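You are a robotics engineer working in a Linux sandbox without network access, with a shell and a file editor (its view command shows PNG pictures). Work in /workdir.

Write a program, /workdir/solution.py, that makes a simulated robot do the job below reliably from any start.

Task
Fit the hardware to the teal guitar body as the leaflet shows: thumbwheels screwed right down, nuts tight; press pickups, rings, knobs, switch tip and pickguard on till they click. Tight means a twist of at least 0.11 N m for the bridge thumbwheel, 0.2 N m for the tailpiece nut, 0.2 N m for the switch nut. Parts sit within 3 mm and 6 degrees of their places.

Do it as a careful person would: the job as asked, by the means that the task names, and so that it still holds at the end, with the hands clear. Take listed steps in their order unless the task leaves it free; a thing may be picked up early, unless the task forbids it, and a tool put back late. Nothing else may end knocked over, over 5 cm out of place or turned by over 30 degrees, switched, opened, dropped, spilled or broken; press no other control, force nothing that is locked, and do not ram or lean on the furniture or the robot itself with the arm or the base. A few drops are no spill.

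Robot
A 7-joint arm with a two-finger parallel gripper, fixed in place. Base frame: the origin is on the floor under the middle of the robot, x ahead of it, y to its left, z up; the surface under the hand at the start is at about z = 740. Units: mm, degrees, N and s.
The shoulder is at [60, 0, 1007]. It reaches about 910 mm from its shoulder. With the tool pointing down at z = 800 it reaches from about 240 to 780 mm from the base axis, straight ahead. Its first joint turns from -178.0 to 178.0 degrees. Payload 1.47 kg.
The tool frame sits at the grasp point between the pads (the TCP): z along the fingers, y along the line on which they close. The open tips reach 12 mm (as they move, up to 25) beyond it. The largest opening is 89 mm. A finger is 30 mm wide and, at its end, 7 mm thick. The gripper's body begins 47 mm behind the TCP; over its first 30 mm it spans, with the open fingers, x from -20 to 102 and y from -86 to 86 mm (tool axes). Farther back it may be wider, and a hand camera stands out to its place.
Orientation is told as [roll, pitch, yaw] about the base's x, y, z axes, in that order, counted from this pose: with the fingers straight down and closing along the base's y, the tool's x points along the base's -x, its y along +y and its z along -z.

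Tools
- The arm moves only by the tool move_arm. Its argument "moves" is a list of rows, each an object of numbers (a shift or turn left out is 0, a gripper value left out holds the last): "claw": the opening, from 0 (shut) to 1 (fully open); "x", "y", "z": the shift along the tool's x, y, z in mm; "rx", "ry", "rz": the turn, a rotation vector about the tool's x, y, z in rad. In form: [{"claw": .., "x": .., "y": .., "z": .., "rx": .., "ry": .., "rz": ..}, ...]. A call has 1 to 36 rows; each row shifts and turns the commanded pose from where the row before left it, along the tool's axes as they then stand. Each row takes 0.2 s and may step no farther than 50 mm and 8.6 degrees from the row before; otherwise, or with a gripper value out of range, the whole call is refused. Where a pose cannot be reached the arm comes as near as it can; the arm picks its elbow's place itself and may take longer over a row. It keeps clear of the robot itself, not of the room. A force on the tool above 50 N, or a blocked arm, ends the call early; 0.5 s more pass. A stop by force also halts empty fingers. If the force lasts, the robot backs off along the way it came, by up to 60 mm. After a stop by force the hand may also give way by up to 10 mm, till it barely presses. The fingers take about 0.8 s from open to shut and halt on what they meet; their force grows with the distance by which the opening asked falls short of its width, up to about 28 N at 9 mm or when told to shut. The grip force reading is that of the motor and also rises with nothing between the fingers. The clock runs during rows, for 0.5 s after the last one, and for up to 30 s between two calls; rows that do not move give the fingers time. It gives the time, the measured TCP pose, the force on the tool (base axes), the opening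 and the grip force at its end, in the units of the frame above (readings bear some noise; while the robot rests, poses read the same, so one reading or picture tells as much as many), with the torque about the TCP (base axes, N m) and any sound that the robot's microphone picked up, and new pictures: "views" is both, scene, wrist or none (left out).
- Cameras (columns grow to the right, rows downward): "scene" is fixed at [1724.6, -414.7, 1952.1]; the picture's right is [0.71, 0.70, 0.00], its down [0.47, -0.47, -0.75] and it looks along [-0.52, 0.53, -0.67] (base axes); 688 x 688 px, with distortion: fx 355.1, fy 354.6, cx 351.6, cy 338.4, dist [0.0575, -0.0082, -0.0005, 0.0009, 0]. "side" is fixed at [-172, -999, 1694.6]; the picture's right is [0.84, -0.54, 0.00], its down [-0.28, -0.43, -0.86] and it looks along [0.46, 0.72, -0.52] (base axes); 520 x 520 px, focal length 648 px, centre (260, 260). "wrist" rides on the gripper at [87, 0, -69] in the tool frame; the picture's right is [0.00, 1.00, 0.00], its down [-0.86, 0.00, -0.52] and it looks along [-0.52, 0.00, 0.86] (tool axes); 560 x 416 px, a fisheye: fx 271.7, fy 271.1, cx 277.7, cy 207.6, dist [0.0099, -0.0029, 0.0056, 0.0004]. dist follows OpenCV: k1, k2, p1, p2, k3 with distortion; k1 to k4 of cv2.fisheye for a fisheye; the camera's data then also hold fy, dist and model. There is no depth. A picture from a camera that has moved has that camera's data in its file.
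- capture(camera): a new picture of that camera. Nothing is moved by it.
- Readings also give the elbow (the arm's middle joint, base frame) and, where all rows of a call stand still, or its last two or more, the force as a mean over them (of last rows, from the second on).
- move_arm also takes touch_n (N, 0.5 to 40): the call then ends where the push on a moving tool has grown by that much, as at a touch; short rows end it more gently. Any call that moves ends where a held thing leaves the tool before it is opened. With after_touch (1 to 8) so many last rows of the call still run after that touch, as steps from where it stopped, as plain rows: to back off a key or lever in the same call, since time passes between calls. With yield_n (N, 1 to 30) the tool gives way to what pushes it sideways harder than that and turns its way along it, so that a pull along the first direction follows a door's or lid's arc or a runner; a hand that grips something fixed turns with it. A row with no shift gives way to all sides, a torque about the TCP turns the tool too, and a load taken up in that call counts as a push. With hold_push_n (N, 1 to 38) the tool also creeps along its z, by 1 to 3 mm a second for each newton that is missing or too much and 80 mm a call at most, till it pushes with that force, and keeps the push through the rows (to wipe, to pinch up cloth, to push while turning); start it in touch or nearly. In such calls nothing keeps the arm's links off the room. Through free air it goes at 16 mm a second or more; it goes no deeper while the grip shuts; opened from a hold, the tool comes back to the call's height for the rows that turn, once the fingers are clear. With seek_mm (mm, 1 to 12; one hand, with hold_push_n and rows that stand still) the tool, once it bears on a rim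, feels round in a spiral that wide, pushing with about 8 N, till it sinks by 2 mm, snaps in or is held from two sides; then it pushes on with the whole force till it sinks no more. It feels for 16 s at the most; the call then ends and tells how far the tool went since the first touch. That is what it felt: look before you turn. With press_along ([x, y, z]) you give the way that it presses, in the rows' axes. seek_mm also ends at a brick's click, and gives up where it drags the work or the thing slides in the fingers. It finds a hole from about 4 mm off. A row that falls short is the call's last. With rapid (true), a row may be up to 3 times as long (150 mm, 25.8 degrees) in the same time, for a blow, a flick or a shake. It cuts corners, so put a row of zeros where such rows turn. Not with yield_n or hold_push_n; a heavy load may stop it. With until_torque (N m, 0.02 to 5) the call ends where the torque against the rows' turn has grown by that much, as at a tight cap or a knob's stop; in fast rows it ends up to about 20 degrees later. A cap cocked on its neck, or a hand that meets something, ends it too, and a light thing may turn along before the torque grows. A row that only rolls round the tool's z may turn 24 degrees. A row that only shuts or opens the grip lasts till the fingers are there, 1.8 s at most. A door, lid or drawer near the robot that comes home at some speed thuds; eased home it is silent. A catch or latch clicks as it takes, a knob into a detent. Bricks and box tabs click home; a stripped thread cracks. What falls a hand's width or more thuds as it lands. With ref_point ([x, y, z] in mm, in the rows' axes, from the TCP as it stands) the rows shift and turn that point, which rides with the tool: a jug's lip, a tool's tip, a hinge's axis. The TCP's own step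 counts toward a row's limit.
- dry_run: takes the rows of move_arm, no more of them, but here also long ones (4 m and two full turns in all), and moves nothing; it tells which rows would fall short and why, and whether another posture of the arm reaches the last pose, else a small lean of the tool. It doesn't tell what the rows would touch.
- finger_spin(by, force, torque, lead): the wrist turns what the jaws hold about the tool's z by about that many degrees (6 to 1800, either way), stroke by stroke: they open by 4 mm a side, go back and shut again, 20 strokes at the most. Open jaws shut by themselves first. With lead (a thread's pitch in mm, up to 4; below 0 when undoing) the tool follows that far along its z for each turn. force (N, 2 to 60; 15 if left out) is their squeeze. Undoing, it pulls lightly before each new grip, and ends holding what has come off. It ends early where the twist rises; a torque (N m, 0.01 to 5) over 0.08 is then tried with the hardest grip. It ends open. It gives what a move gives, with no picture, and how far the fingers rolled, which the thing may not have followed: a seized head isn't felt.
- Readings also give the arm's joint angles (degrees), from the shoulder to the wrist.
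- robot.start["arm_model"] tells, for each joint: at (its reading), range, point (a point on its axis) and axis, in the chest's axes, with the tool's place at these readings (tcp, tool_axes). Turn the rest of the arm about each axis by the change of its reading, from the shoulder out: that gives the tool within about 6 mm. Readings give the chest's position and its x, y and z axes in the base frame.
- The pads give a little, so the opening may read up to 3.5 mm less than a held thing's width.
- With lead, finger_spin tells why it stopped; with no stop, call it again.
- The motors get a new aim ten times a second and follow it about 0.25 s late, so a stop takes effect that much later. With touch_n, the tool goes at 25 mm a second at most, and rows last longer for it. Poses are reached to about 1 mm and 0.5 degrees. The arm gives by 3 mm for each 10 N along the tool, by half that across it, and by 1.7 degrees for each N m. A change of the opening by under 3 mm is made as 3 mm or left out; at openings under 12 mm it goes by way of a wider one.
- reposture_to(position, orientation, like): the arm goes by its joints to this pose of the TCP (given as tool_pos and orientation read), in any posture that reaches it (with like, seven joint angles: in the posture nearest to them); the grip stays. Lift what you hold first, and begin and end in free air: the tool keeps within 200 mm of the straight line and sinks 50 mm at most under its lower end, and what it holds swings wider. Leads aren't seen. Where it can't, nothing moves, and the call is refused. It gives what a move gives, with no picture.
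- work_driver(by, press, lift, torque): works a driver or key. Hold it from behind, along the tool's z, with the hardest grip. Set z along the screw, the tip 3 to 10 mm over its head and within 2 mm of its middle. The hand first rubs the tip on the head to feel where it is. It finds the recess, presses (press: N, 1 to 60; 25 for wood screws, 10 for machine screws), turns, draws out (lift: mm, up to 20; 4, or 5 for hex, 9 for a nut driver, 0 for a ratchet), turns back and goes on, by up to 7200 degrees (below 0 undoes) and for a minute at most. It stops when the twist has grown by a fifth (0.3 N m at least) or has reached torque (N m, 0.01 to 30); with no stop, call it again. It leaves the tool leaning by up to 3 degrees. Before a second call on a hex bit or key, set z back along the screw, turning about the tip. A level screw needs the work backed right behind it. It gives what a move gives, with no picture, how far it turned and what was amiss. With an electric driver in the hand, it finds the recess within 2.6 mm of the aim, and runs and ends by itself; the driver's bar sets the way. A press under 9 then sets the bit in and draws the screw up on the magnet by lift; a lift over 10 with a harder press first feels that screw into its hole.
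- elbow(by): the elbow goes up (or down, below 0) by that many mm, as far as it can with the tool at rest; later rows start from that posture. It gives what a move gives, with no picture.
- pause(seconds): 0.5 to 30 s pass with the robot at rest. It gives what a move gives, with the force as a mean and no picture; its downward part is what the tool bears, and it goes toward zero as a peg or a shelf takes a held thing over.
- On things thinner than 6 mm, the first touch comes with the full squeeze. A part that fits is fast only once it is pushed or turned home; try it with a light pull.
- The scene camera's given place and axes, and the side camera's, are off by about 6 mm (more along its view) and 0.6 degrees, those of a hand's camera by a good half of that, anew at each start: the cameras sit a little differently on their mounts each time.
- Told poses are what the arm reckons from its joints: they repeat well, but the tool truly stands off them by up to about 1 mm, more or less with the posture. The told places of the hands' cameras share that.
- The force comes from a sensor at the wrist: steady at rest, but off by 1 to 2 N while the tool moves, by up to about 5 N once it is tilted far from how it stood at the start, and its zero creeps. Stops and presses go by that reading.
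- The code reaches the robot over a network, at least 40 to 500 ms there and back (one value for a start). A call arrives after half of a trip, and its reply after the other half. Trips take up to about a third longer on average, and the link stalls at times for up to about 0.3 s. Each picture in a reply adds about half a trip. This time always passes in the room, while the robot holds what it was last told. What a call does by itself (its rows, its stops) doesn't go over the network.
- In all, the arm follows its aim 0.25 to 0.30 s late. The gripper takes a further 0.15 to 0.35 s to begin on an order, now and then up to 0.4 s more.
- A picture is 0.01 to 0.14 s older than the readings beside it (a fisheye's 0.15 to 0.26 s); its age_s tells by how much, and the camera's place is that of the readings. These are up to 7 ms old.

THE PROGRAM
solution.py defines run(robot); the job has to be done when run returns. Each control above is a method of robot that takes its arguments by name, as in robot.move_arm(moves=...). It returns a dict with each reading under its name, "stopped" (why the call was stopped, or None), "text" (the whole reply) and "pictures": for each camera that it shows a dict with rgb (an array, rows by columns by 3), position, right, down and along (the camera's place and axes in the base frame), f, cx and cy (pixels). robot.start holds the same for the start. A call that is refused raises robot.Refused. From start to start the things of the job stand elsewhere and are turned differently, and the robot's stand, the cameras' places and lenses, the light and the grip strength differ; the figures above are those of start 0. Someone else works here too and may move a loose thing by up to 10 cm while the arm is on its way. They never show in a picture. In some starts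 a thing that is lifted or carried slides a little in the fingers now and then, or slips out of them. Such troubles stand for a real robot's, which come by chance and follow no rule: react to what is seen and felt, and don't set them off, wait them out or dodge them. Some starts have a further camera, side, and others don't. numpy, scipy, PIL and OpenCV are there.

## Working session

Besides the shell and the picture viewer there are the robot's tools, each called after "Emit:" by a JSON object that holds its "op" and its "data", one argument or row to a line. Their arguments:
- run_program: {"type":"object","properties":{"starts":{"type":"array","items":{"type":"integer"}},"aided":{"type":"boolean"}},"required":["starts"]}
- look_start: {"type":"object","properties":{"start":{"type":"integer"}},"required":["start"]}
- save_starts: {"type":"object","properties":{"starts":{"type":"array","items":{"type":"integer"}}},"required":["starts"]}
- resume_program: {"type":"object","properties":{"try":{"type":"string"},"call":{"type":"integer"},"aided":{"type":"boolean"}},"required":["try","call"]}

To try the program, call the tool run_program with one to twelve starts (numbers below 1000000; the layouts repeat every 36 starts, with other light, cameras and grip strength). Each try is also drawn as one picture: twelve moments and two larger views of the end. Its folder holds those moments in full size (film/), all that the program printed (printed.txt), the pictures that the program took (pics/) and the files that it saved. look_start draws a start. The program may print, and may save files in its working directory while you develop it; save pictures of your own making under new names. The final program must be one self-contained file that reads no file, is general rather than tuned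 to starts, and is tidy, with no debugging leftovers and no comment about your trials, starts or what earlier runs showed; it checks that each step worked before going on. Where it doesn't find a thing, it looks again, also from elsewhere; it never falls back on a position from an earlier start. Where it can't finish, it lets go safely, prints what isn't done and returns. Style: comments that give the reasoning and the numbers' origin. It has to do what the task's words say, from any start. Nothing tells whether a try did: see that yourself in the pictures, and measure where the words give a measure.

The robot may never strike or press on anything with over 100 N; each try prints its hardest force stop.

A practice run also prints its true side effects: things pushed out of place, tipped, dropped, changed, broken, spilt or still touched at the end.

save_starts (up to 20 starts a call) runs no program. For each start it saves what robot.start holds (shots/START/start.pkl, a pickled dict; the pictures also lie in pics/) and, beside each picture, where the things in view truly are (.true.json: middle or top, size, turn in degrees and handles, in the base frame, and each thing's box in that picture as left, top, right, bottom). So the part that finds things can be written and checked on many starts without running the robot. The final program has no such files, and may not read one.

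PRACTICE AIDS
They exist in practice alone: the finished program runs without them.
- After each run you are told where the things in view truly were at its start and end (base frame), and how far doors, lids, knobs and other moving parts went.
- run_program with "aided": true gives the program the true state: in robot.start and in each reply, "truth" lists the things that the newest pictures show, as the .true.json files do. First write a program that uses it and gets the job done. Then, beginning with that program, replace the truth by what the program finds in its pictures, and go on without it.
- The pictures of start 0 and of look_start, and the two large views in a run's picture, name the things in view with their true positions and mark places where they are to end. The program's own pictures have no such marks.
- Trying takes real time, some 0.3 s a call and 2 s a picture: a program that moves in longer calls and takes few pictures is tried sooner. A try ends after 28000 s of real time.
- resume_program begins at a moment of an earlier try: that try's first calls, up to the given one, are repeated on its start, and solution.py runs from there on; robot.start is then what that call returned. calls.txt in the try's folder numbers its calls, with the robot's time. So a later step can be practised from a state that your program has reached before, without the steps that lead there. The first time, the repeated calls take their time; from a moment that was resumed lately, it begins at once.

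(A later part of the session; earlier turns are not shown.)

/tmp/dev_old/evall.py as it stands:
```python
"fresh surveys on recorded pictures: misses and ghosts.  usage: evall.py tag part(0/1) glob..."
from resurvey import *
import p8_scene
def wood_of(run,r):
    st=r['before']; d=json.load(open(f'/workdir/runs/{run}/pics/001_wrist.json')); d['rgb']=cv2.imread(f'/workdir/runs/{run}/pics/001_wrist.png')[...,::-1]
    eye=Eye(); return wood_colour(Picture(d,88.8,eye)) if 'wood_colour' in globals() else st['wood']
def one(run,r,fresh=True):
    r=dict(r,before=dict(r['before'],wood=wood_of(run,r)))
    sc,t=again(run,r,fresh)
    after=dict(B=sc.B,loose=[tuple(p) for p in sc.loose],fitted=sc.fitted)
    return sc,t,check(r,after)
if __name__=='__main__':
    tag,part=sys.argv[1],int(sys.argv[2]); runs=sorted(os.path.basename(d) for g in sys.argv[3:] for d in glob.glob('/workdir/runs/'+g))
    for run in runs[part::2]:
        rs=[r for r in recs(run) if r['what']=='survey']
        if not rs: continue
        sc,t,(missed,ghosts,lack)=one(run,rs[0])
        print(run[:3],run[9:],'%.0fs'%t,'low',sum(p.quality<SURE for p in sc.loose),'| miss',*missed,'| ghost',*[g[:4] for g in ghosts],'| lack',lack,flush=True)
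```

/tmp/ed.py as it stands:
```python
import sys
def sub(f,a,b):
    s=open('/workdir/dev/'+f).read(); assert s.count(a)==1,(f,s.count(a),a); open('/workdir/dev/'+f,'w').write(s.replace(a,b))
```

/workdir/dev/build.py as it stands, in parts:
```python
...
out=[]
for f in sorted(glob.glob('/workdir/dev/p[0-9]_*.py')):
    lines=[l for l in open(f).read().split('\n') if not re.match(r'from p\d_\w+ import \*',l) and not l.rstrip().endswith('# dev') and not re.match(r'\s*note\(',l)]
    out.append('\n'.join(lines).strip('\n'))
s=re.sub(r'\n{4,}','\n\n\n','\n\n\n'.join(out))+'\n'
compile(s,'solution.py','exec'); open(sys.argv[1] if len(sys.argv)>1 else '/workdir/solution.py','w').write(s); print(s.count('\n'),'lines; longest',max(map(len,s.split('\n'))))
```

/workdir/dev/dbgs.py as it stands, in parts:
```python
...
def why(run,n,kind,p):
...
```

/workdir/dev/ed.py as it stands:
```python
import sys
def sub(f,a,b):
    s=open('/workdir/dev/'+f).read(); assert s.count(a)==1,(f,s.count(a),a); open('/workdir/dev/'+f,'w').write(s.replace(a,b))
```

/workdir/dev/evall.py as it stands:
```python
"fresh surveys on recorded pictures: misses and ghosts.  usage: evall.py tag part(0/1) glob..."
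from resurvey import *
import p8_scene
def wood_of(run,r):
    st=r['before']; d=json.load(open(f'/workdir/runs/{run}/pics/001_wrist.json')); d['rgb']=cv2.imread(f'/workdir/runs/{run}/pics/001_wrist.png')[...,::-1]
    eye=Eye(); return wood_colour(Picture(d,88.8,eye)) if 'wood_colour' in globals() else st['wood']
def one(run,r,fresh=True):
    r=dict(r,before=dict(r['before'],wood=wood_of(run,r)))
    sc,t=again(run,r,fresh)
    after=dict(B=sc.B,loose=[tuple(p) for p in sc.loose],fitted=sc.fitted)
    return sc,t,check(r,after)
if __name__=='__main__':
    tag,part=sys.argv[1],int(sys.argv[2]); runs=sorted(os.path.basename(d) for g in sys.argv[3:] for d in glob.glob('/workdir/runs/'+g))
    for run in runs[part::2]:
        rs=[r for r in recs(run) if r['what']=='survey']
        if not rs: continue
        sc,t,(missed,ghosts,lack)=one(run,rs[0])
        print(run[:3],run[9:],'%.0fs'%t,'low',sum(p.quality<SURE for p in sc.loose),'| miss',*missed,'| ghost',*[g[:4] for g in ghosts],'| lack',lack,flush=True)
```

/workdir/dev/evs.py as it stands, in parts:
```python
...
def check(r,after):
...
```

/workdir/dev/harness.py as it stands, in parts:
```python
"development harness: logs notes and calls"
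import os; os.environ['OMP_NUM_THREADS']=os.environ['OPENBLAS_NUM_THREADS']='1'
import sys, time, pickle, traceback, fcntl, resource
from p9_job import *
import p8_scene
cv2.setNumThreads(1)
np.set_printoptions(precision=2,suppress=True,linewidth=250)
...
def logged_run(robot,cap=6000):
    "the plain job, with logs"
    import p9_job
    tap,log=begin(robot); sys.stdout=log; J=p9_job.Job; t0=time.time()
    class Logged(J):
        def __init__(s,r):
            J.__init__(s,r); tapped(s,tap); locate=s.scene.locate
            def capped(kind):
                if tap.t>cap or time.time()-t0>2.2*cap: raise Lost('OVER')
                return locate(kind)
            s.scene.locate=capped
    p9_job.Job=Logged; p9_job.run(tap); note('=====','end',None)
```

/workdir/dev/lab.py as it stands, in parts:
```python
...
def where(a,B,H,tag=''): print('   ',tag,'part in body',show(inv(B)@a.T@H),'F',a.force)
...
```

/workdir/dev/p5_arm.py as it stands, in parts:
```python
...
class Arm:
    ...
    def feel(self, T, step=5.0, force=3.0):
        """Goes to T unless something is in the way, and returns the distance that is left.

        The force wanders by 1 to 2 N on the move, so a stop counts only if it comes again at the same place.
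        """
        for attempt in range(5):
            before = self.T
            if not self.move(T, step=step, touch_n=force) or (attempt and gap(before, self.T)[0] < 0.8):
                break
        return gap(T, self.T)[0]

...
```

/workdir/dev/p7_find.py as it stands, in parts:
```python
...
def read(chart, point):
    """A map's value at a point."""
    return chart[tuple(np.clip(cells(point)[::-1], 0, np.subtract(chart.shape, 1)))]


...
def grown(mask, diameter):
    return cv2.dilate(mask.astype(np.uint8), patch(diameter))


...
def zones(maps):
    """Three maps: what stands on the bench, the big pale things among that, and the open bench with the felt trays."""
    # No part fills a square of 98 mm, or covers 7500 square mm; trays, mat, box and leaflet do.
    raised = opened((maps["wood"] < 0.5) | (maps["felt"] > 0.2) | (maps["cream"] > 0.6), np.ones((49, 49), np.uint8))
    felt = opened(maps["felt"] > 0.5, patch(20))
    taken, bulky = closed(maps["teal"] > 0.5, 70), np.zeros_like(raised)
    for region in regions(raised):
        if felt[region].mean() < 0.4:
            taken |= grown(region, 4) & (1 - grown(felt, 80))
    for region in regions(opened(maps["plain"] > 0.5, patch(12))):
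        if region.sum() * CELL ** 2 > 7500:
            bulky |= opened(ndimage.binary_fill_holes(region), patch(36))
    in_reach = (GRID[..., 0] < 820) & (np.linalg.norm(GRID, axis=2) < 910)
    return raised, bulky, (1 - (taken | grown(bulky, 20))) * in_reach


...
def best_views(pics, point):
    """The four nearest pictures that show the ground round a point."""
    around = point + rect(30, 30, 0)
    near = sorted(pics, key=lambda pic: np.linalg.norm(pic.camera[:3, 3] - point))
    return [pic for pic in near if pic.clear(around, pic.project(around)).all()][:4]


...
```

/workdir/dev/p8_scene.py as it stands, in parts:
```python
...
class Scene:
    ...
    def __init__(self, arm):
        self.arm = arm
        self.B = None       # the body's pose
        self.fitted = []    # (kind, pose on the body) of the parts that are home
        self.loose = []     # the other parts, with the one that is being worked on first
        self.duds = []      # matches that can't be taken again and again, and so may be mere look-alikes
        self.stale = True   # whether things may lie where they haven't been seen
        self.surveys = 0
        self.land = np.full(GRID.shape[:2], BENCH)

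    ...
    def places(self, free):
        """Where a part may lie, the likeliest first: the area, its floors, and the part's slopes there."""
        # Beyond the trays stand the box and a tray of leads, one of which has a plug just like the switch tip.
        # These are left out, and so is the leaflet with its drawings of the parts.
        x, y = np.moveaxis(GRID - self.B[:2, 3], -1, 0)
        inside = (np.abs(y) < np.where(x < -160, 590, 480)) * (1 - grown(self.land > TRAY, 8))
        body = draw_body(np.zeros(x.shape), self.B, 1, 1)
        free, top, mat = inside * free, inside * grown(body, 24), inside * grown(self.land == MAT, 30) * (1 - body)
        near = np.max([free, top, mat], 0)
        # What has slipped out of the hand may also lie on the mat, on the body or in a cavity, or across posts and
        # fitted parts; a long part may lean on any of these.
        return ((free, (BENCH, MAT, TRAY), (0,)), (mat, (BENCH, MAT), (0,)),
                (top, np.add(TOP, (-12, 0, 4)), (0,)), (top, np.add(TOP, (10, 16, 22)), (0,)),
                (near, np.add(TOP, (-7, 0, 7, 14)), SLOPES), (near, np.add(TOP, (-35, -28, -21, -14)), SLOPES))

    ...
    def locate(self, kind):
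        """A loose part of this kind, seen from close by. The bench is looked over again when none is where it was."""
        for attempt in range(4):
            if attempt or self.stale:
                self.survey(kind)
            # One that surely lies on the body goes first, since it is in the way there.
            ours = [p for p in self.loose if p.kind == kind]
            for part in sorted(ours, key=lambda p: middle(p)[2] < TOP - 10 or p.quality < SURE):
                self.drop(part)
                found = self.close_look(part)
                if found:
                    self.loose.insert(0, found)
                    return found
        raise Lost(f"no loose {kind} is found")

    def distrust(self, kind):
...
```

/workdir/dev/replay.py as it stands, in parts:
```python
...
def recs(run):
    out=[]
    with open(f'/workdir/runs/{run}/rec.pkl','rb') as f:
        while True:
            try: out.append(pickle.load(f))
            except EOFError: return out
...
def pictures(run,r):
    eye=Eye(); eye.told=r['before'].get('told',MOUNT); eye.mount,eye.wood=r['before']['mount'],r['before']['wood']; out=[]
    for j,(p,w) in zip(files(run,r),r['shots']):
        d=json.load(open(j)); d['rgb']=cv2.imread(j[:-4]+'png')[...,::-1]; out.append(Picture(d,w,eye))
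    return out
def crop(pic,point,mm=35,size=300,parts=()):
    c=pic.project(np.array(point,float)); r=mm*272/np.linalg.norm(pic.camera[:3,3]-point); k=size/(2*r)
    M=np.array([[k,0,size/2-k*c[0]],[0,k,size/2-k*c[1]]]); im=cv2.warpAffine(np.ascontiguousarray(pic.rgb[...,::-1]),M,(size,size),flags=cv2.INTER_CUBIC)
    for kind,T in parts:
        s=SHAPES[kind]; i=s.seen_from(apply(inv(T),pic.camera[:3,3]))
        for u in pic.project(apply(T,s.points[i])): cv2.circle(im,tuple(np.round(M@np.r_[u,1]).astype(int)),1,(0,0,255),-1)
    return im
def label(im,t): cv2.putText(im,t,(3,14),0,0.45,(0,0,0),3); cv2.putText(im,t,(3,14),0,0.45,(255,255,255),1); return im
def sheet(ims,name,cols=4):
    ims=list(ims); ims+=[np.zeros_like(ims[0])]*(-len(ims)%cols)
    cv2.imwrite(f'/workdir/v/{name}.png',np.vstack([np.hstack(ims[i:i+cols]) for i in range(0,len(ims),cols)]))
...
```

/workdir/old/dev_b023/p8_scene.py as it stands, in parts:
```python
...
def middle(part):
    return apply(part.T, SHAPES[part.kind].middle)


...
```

```bash
cd /workdir/dev; cat > evslip.py <<'E'
"later surveys (after slips) again: is the sought kind found?"
from evall import *
part=int(sys.argv[1]); runs=sorted(os.path.basename(d) for g in sys.argv[2:] for d in glob.glob('/workdir/runs/'+g)); jobs=[]
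for run in runs:
    seen=set()
    for r in [r for r in recs(run) if r['what']=='survey'][1:]:
        if not r['kind']: continue
        key=(r['kind'],)+tuple(tuple(np.round(np.array(t['centre'])/10)) for t in r['truth'] if t['name']==NAMES.get(r['kind'],r['kind']))
        if key not in seen: jobs.append((run,r['n'])); seen.add(key)
for run,n in jobs[part::2]:
    r=[r for r in recs(run) if r['what']=='survey' and r['n']==n][0]; kind=r['kind']
    old=check(r,r['after']); sc,t,new=one(run,r,False)
    f=lambda xs:[x[1:4] for x in xs if x[0]==kind]
    print(run[:3],run[9:],n,kind,'%.0fs'%t,'OLD',f(old[0]),f(old[1]),'NEW',f(new[0]),f(new[1]),flush=True)
E
for k in 0 1; do python - $k '030_*' '024_*' '023_*' < evslip.py > /tmp/sl$k.txt 2>&1 & done; sleep 570; cat /tmp/sl?.txt | sort | cut -c1-250
```

```text
023 540 123 tailpiece 27s OLD [] [] NEW [] []
023 540 222 tailpiece 6s OLD [] [] NEW [] []
023 540 353 tailpiece 6s OLD [] [] NEW [] []
023 541 125 pickguard 6s OLD [] [] NEW [] []
023 542 164 pickguard 8s OLD [] [] NEW [] []
023 543 127 control plate 11s OLD [] [] NEW [] []
023 543 201 control plate 13s OLD [] [] NEW [] []
023 543 335 control plate 15s OLD [] [] NEW [] []
023 544 124 ring 11s OLD [] [] NEW [] []
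023 544 194 ring 12s OLD [] [] NEW [] []
023 544 436 ring 11s OLD [] [] NEW [] []
023 544 555 ring 9s OLD [] [] NEW [] []
023 544 623 ring 9s OLD [] [] NEW [] []
023 544 693 ring 9s OLD [] [] NEW [] []
023 544 762 ring 9s OLD [] [] NEW [] []
023 544 832 ring 8s OLD [([603, -114, 788], 0)] [([614, -113, 788], 0, 0.52)] NEW [] []
023 545 233 bridge 12s OLD [] [] NEW [] []
023 546 1016 neck pickup 8s OLD [] [] NEW [] []
023 546 1085 neck pickup 9s OLD [] [] NEW [] []
023 546 1157 neck pickup 9s OLD [] [] NEW [] []
023 546 126 bridge pickup 10s OLD [] [] NEW [] []
023 546 196 bridge pickup 10s OLD [] [] NEW [] []
023 546 455 middle pickup 6s OLD [] [] NEW [] []
023 546 528 middle pickup 9s OLD [] [] NEW [] []
023 546 596 middle pickup 9s OLD [] [] NEW [] []
023 546 764 middle pickup 8s OLD [] [] NEW [] []
023 546 944 neck pickup 7s OLD [] [] NEW [] []
023 547 191 thumbwheel 20s OLD [] [] NEW [] []
023 547 271 thumbwheel 15s OLD [] [] NEW [] []
023 547 345 thumbwheel 20s OLD [([714, -21, 788], 0)] [([843, -33, 754], 35, 0.54)] NEW [] []
023 548 161 knob 8s OLD [] [] NEW [] []
023 548 305 knob 6s OLD [] [] NEW [] []
023 548 445 knob 14s OLD [] [] NEW [] []
023 548 758 knob 15s OLD [] [] NEW [] []
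023 548 828 knob 11s OLD [] [] NEW [] []
023 548 930 knob 13s OLD [] [] NEW [] []
023 549 226 switch tip 3s OLD [] [] NEW [] []
023 549 293 switch tip 3s OLD [] [] NEW [] []
023 549 365 switch tip 4s OLD [] [] NEW [] []
023 549 469 switch tip 8s OLD [] [] NEW [] []
023 550 1046 tailpiece nut 16s OLD [] [] NEW [] []
023 550 164 tailpiece nut 17s OLD [] [] NEW [] []
023 550 234 tailpiece nut 12s OLD [] [] NEW [] []
023 550 304 tailpiece nut 11s OLD [] [] NEW [] []
023 550 435 tailpiece nut 5s OLD [] [] NEW [] []
023 550 812 tailpiece nut 15s OLD [] [] NEW [] []
023 550 914 tailpiece nut 30s OLD [] [] NEW [([354, -37, 753], 90)] []
023 551 273 switch nut 21s OLD [] [] NEW [([520, -89, 792], 180)] [([319, -640, 790], 50, 0.53)]
024 552 646 ring 12s OLD [] [] NEW [] []
024 552 709 ring 8s OLD [] [] NEW [] []
024 555 1056 thumbwheel 9s OLD [([624, 63, 791], 180)] [([812, -63, 808], 64, 0.54)] NEW [] []
024 555 1214 thumbwheel 10s OLD [([624, 63, 791], 180)] [([821, -206, 803], 61, 0.55)] NEW [] []
024 555 168 thumbwheel 6s OLD [] [] NEW [] []
024 555 232 thumbwheel 4s OLD [] [] NEW [] []
024 555 312 thumbwheel 10s OLD [] [] NEW [] []
024 555 373 thumbwheel 11s OLD [] [] NEW [] []
024 555 476 thumbwheel 9s OLD [] [] NEW [] []
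024 555 612 thumbwheel 11s OLD [([624, 63, 791], 180)] [([714, 421, 758], 99, 0.53)] NEW [] []
024 555 676 thumbwheel 10s OLD [([624, 63, 791], 180)] [([812, -63, 808], 65, 0.5)] NEW [] []
024 555 778 thumbwheel 10s OLD [([624, 63, 791], 180)] [([786, 60, 790], 38, 0.5)] NEW [] []
024 555 964 thumbwheel 11s OLD [([624, 63, 791], 180)] [([712, 420, 759], 99, 0.52)] NEW [] []
024 556 760 ring 8s OLD [] [] NEW [] []
024 557 1047 switch tip 4s OLD [] [] NEW [] []
024 557 121 thumbwheel 5s OLD [] [] NEW [] []
024 557 235 thumbwheel 4s OLD [] [] NEW [] []
024 558 737 control plate 13s OLD [([732, 417, 751], 37)] [([595, 555, 769], 24, 0.62)] NEW [] []
024 560 1100 pickguard 7s OLD [] [] NEW [] []
024 562 492 middle pickup 7s OLD [] [] NEW [] []
024 562 584 middle pickup 6s OLD [] [] NEW [] []
030 1001 286 bridge 6s OLD [] [] NEW [] []
030 1001 496 tailpiece nut 4s OLD [] [] NEW [] []
030 1006 1064 ring 49s OLD [([353, 170, 765], 90)] [] NEW [] [([376, 521, 789], 44, 0.43)]
030 1006 1210 ring 9s OLD [([329, -166, 765], 90)] [] NEW [] []
030 1006 1355 ring 56s OLD [([325, -289, 765], 90)] [] NEW [([325, -289, 765], 90)] [([760, -64, 784], 44, 0.49)]
030 1006 164 thumbwheel 15s OLD [] [] NEW [] []
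030 1006 568 neck pickup 13s OLD [] [] NEW [] []
030 1006 694 ring 21s OLD [([603, -33, 800], 19)] [] NEW [] []
030 1006 823 ring 15s OLD [] [] NEW [] []
030 1006 917 ring 60s OLD [([363, 22, 765], 90)] [] NEW [([363, 22, 765], 90)] [([769, -63, 779], 43, 0.43)]
030 1007 265 bridge 18s OLD [([683, 405, 755], 0)] [([773, -317, 755], 53, 0.49), ([867, -137, 754], 23, 0.48), ([830, 129, 783], 19, 0.44), ([877, -136, 780], 29, 0.43)] NEW [] []
030 1007 618 bridge pickup 8s OLD [([471, -309, 753], 0)] [([859, -135, 759], 13, 0.47)] NEW [([471, -309, 753], 0)] [([467, -329, 754], 0, 0.55)]
030 1032 197 thumbwheel 4s OLD [] [] NEW [] []
030 1034 352 tailpiece nut 31s OLD [] [([343, -258, 777], 46, 0.45)] NEW [] [([343, -258, 777], 46, 0.45)]
030 1035 122 thumbwheel 5s OLD [([542, 30, 788], 180)] [([477, 452, 749], 63, 0.66)] NEW [([542, 30, 788], 180)] [([477, 452, 749], 63, 0.66)]
030 1035 221 thumbwheel 4s OLD [([542, 29, 788], 180)] [([477, 457, 749], 25, 0.5)] NEW [([542, 29, 788], 180)] [([477, 457, 749], 25, 0.5)]
030 1035 691 bridge 8s OLD [] [] NEW [] []
030 1035 918 bridge pickup 10s OLD [] [] NEW [] []
030 1038 293 tailpiece 10s OLD [] [] NEW [] []
030 1039 165 thumbwheel 3s OLD [] [] NEW [] []
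030 1039 440 tailpiece nut 4s OLD [] [] NEW [] []
030 1039 869 ring 8s OLD [] [] NEW [] []
```

```bash
cd /workdir; awk '/^#/{n=substr($1,2)+0} n>=10&&n<=480' runs/030_start1035/log.txt | grep -v -E 'still|marks|follow|straddle|trying' | sed 's/-0\.0 /0 /g; s/ 0\.0 / 0 /g' | awk '/survey/{c++} !/^    / || c<=2' | cut -c1-170 | head -120
```

```text
#10 t13 body (614.1 -24.4 784.0 0.1 0.2 -0.1) 0.78 (86.1 -1.5 -71.1 -31.3 0.3 90.1) (86.7 -0.1 -69.4 -31.1 0 90.0)
#10 t13 ===== thumbwheel real 29 cpu 8 MB 155
#52 t73 survey 
    control plate [712.0, 318.0, 757.0] tilt 0 q 0.83 0.95 
    ring [597.0, -307.0, 752.0] tilt 1 q 0.73 0.89 
    pickguard [702.0, -378.0, 758.0] tilt 1 q 0.86 1.00 
    ring [612.0, -420.0, 752.0] tilt 1 q 0.74 0.84 
    neck pickup [470.0, -446.0, 762.0] tilt 1 q 0.63 0.95 
    tailpiece [663.0, 284.0, 755.0] tilt 1 q 0.77 0.96 
    bridge pickup [417.0, -298.0, 754.0] tilt 1 q 0.84 0.86 
    middle pickup [515.0, -362.0, 757.0] tilt 89 q 0.69 1.00 
    bridge [629.0, 361.0, 754.0] tilt 2 q 0.78 0.71 
    switch nut [503.0, 229.0, 752.0] tilt 3 q 0.83 0.94 
    thumbwheel [479.0, 326.0, 752.0] tilt 2 q 0.85 0.97 
    tailpiece nut [593.0, 307.0, 754.0] tilt 1 q 0.81 0.91 
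    tailpiece nut [572.0, 396.0, 753.0] tilt 2 q 0.83 0.92 
    thumbwheel [502.0, 415.0, 751.0] tilt 2 q 0.76 0.95 
    knob [414.0, 281.0, 750.0] tilt 3 q 0.79 0.70 
    switch tip [660.0, 369.0, 754.0] tilt 88 q 0.75 0.93 
    knob [392.0, 410.0, 749.0] tilt 2 q 0.85 0.58 
    knob [533.0, 324.0, 757.0] tilt 2 q 0.64 0.84 missing {}
#52 t73 truth thumbwheel [502, 415, 752] tilt 0; [479, 326, 752] tilt 0
#59 t112 close thumbwheel (479.2 325.2 748.1 0.4 -0.3 54.8) 0.77 0.93 known 0.77 0.93
#59 t112 plan thumbwheel 0.86 7.05 8 (479.1 325.1 774.1 -180.0 0 143.1) (577.4 48.6 816.6 -179.8 -0.1 89.9)
#69 t133 down 0.37 7.00 [0.2 0 -0.4]
#70 t135 gripped 21.60
#73 t140 reposture_to p=[576.5 48.4 860.8] F=[-0.4 0.5 -0.5] w=0.0 stopped: the held thing left the tool
#73 t140 TROUBLE the part slipped out of the fingers
#80 t148 inspect thumbwheel (-0.6 -0.1 19.8 -1.6 0.8 -0.0) 0.17 0.12
#122 t202 survey 
    control plate [712.0, 318.0, 757.0] tilt 0 q 0.83 0.95 
    ring [597.0, -307.0, 752.0] tilt 1 q 0.73 0.89 
    pickguard [702.0, -378.0, 758.0] tilt 1 q 0.86 1.00 
    ring [612.0, -420.0, 752.0] tilt 1 q 0.74 0.84 
    neck pickup [470.0, -446.0, 762.0] tilt 1 q 0.63 0.95 
    tailpiece [663.0, 284.0, 755.0] tilt 1 q 0.77 0.96 
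    bridge pickup [417.0, -298.0, 754.0] tilt 1 q 0.84 0.86 
    middle pickup [515.0, -362.0, 757.0] tilt 89 q 0.69 1.00 
    bridge [629.0, 361.0, 754.0] tilt 2 q 0.78 0.71 
    switch nut [503.0, 229.0, 752.0] tilt 3 q 0.83 0.94 
    tailpiece nut [593.0, 307.0, 754.0] tilt 1 q 0.81 0.91 
    tailpiece nut [572.0, 396.0, 753.0] tilt 2 q 0.83 0.92 
    thumbwheel [502.0, 415.0, 751.0] tilt 2 q 0.76 0.95 
    knob [414.0, 281.0, 750.0] tilt 3 q 0.79 0.70 
    switch tip [660.0, 369.0, 754.0] tilt 88 q 0.75 0.93 
    knob [392.0, 410.0, 749.0] tilt 2 q 0.85 0.58 
    knob [533.0, 324.0, 757.0] tilt 2 q 0.64 0.84 
    thumbwheel [477.0, 452.0, 749.0] tilt 63 q 0.66 0.78 missing {}
#122 t202 truth thumbwheel [502, 415, 752] tilt 0; [542, 30, 788] tilt 180
#130 t220 close thumbwheel (502.1 414.7 747.9 0.8 1.7 -102.5) 0.76 0.91 known 0.76 0.90
#130 t220 plan thumbwheel 0.90 6.89 8 (502.0 414.6 774.1 -180.0 0 -12.5) (577.2 48.5 816.8 -179.8 -0.1 89.9)
#140 t239 down 0.75 7.27 [0.0 0.1 -0.3]
#141 t241 gripped 21.60
#147 t251 hand thumbwheel (-0.2 0.4 -0.1 0 0 -0.0) 0.54 (0 0.6 0.3 4.6 0 0.0) 0.63 TRUTH [-0.1 -0.1 -0.4] 0
#153 t261 touch (-37.5 72.9 6.2 0 0.1 0.2) [0 0 -0.4]
#161 t337 finger_spin p=[576.1 48.2 809.7] F=[0.3 0.4 -0.7] w=32.3 fingers rolled: 1180.0 | strokes: 7
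#168 t375 finger_spin p=[576.4 48.4 812.7] F=[0.0 -0.1 -0.7] w=32.8 fingers rolled: 228.0 | strokes: 4 | stopped: the twist at the wrist rose to the torque asked for
#169 t377 ===== thumbwheel real 847 cpu 76 MB 281
#178 t390 close thumbwheel (474.0 458.4 755.5 86.9 0 2.0) 0.42 0.45 known 0.38 0.37
#178 t390   MISMATCH [577, 49, 791] tilt 0 None
#221 t447 survey 
#221 t447 truth thumbwheel [577, 49, 791] tilt 0; [542, 29, 788] tilt 180
#229 t461 close thumbwheel (474.6 458.1 755.0 88.1 -3.2 2.7) 0.42 0.71 known 0.31 0.63
#229 t461   MISMATCH [577, 49, 791] tilt 0 (array([475., 454., 755.]), 88)
#229 t461 plan thumbwheel 6.22 3.39 8 (475.7 435.6 774.6 -180.0 -63.1 92.6) (352.8 -23.6 768.8 180.0 13.0 86.8)
#241 t486 down 0.85 4.90 [1.0 0.4 -0.9]
#242 t488 gripped 0.00
#243 t490 TROUBLE the fingers didn't close on the thumbwheel's sides
#253 t504 close thumbwheel (477.4 458.0 748.3 71.4 -1.3 -3.2) 0.39 0.84 known 0.37 0.74
#253 t504   MISMATCH [577, 49, 791] tilt 0 None
#296 t559 survey 
#296 t559 truth thumbwheel [577, 49, 791] tilt 0; [542, 29, 788] tilt 180
#304 t573 close thumbwheel (532.4 450.7 755.0 94.7 0.4 -178.2) 0.38 0.32 known 0.29 0.35
#304 t573   MISMATCH [577, 49, 791] tilt 0 None
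#347 t628 survey 
#347 t628 truth thumbwheel [577, 49, 791] tilt 0; [542, 29, 788] tilt 180
#355 t645 close thumbwheel (545.3 450.0 753.8 94.5 0.4 -178.1) 0.38 0.67 known 0.36 0.66
#355 t645   MISMATCH [577, 49, 791] tilt 0 None
#398 t703 survey 
#398 t703 truth thumbwheel [577, 49, 791] tilt 0; [542, 29, 788] tilt 180
#405 t722 close thumbwheel (542.0 29.2 784.5 1.1 0.3 2.2) 0.69 0.67 known 0.69 0.62
#405 t722   MISMATCH [542, 29, 788] tilt 180 (array([542.,  29., 789.]), 1)
#405 t722 plan thumbwheel 0.80 7.51 8 (542.0 29.1 810.1 180.0 0 -102.8) (651.1 48.3 815.8 179.7 0.1 -105.0)
#414 t739 down 0.22 7.40 [-0.5 0.7 0.3]
#415 t742 gripped 22.10
#421 t749 hand thumbwheel (0.3 0.7 0.2 0.2 0 -0.0) 0.60 (0.4 1.0 0.1 1.5 -0.4 -0.0) 0.63 TRUTH [-0.6 -0.3 0.2] 180
#426 t759 touch (37.2 73.1 4.7 0 -0.2 -0.2) [-0.2 0.7 -0.1]
#434 t832 finger_spin p=[650.2 48.6 812.9] F=[-0.1 0.5 0.4] w=32.3 fingers rolled: 990.0 | strokes: 7
#441 t906 finger_spin p=[650.5 49.0 812.8] F=[-0.4 0.3 0.1] w=32.3 fingers rolled: 990.0 | strokes: 7
#448 t980 finger_spin p=[650.4 47.1 812.7] F=[-0.1 0.2 0.0] w=32.8 fingers rolled: 990.0 | strokes: 7
#455 t1054 finger_spin p=[649.9 48.4 813.3] F=[-0.3 0.3 -0.1] w=32.8 fingers rolled: 990.0 | strokes: 7
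#462 t1128 finger_spin p=[650.4 47.9 812.5] F=[-0.2 0.5 -0.2] w=32.8 fingers rolled: 990.0 | strokes: 7
#469 t1203 finger_spin p=[649.0 48.9 812.9] F=[-0.5 0.3 0.2] w=32.8 fingers rolled: 990.0 | strokes: 7
#469 t1203 TROUBLE the thumbwheel doesn't get tight
#478 t1214 close thumbwheel (650.5 48.9 787.6 -0.7 0.2 3.8) 0.67 0.92 known 0.66 0.92
#478 t1214 plan thumbwheel 5.34 3.18 8 (651.8 30.4 808.3 -179.5 -69.3 93.4) (352.0 16.4 769.8 180.0 20.0 90.0)
```

```bash
cd /workdir/dev; cat > /tmp/a.py <<'E'
from dbgs import *
ims=[]
def add(run,n,p,mm=35):
    r=[r for r in recs(run) if r['what']=='survey' and r['n']==n][0]
    r=dict(r,before=dict(r['before'],wood=wood_of(run,r))); pics=pictures(run,r); p=np.array(p,float)
    vs=best_views(pics,p); ims.extend([label(crop(v,p,mm,250),f'{run[-4:]} {n}') for v in vs]+[np.zeros((250,250,3),'uint8')]*(4-len(vs)))
add('030_start1035',122,(477,452,749)); add('030_start1035',296,(532,451,752)); add('023_start551',273,(319,-640,790),60); add('023_start550',914,(354,-37,753))
sheet(ims,'a')
why('023_start550',914,'tailpiece nut',(354,-37,753))
E
python - < /tmp/a.py
```

```text
  tint [ 0.14 -0.86 -0.59] rgb [122.   76.5  19. ] share 1.00
  tint [ 0.13 -0.98 -0.64] rgb [104.5  64.   12. ] share 0.96
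  tint [ 0.06 -0.62 -0.4 ] rgb [151.5 102.5  33. ] share 1.00
  tint [ 0.03 -0.59 -0.17] rgb [168.  115.   37.5] share 0.96
(740.0, 744.0, 748.0) spot rank 0 of 11 d 1 -> [353. -34. 759.] tilt 146 q 0.40 h 0.69 m 15 clash False
(740.0, 744.0) not in area
[772. 784. 788.] not in area
[794. 800. 806.] not in area
[777. 784. 791. 798.] no spot 23
[749. 756. 763. 770.] spot rank 2 of 23 d 6 -> [353. -34. 759.] tilt 146 q 0.40 h 0.68 m 15 clash False
```

View /workdir/v/a.png

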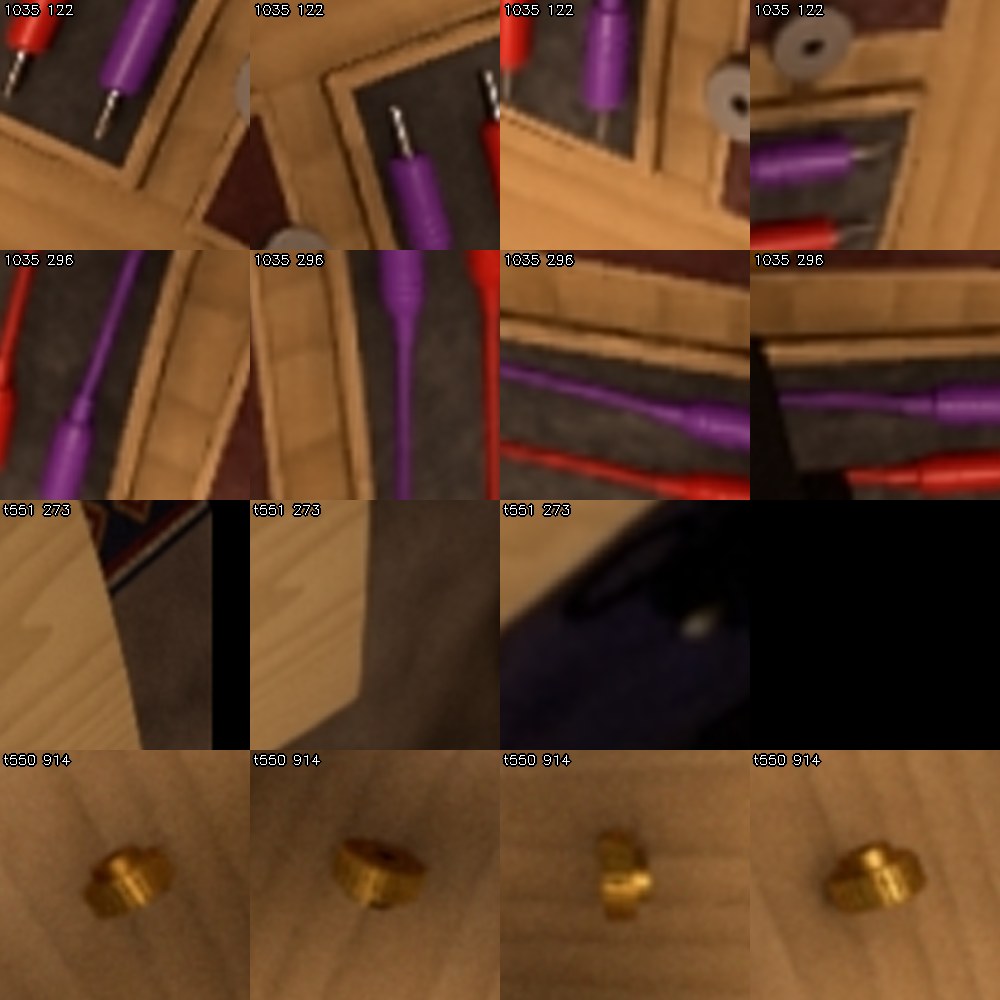

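```bash
cd /workdir/dev; cat > /tmp/a.py <<'E'
from ed import sub
sub('p7_find.py','''            taken |= grown(region, 4) & (1 - grown(felt, 80))
''','''            taken |= grown(region, 4) & (1 - grown(felt, 60))   # a part may lie in the 30 mm gap beside a tray
''')
sub('p8_scene.py','np.where(x < -160, 590, 480)','np.where(x < -160, 560, 480)')
sub('p8_scene.py','''        for attempt in range(4):
            if attempt or self.stale:''','''        for attempt in range(5):
            if attempt or self.stale:''')
sub('p8_scene.py','''                    self.loose.insert(0, found)
                    return found
''','''                    self.loose.insert(0, found)
                    return found
                self.duds.append(part)
''')
sub('p8_scene.py','''# matches that can't be taken again and again, and so may be mere look-alikes''','''# matches that have failed a close look or many grasps, and so may be mere look-alikes''')
E
python - < /tmp/a.py
cat > buildlog.py <<'E'
"one file with the notes and the harness in it"
import re,glob
out=["import os; os.environ['OMP_NUM_THREADS']=os.environ['OPENBLAS_NUM_THREADS']='1'"]
for f in sorted(glob.glob('/workdir/dev/p[0-9]_*.py')):
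    out.append('\n'.join(l for l in open(f).read().split('\n') if not re.match(r'from p\d_\w+ import \*',l)))
h=open('/workdir/dev/harness.py').read()
for a,b in (('from p9_job import *\n',''),('import p8_scene\n',''),('    import p9_job\n',''),('J=p9_job.Job','J=Job'),('p9_job.Job=Logged; p9_job.run(tap)',"globals()['Job']=Logged; plain_run(tap)")):
    assert a in h,a; h=h.replace(a,b)
s='\n'.join(out)+'\nplain_run=run\n'+h+'\ndef run(robot): logged_run(robot)\n'
compile(s,'s','exec'); open('/workdir/solution.py','w').write(s)
E
python buildlog.py; grep -n 'NOTES\|def note' /workdir/solution.py | head; cat > /tmp/a.py <<'E'
from evall import *
for run,n in (('030_start1035',122),('030_start1035',296),('023_start551',273)):
    r=[r for r in recs(run) if r['what']=='survey' and r['n']==n][0]; sc,t,new=one(run,r,False); print(run,n,[(middle(p).round(),p.quality) for p in sc.loose if p.kind==r['kind']])
for run in ('030_start1034','030_start1005','030_start1001','030_start1036'):
    r=[r for r in recs(run) if r['what']=='survey'][0]; sc,t,new=one(run,r); print(run,new)
E
python - < /tmp/a.py
```

```text
25:NOTES = []  # dev
28:def note(*things):  # dev
29:    for hook in NOTES:  # dev
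2094:    NOTES.append(hook)
030_start1035 122 [(array([502., 414., 752.]), np.float64(0.7189712228808708)), (array([543.,  30., 789.]), np.float64(0.7983922063391945))]
030_start1035 296 [(array([542.,  29., 789.]), np.float64(0.8167494099686461))]
023_start551 273 [(array([521., -89., 800.]), np.float64(0.49900080598311175)), (array([633., 386., 784.]), np.float64(0.4685239082053171))]
030_start1034 ([], [], {})
030_start1005 ([], [], {})
030_start1001 ([], [], {})
030_start1036 ([], [], {})
```

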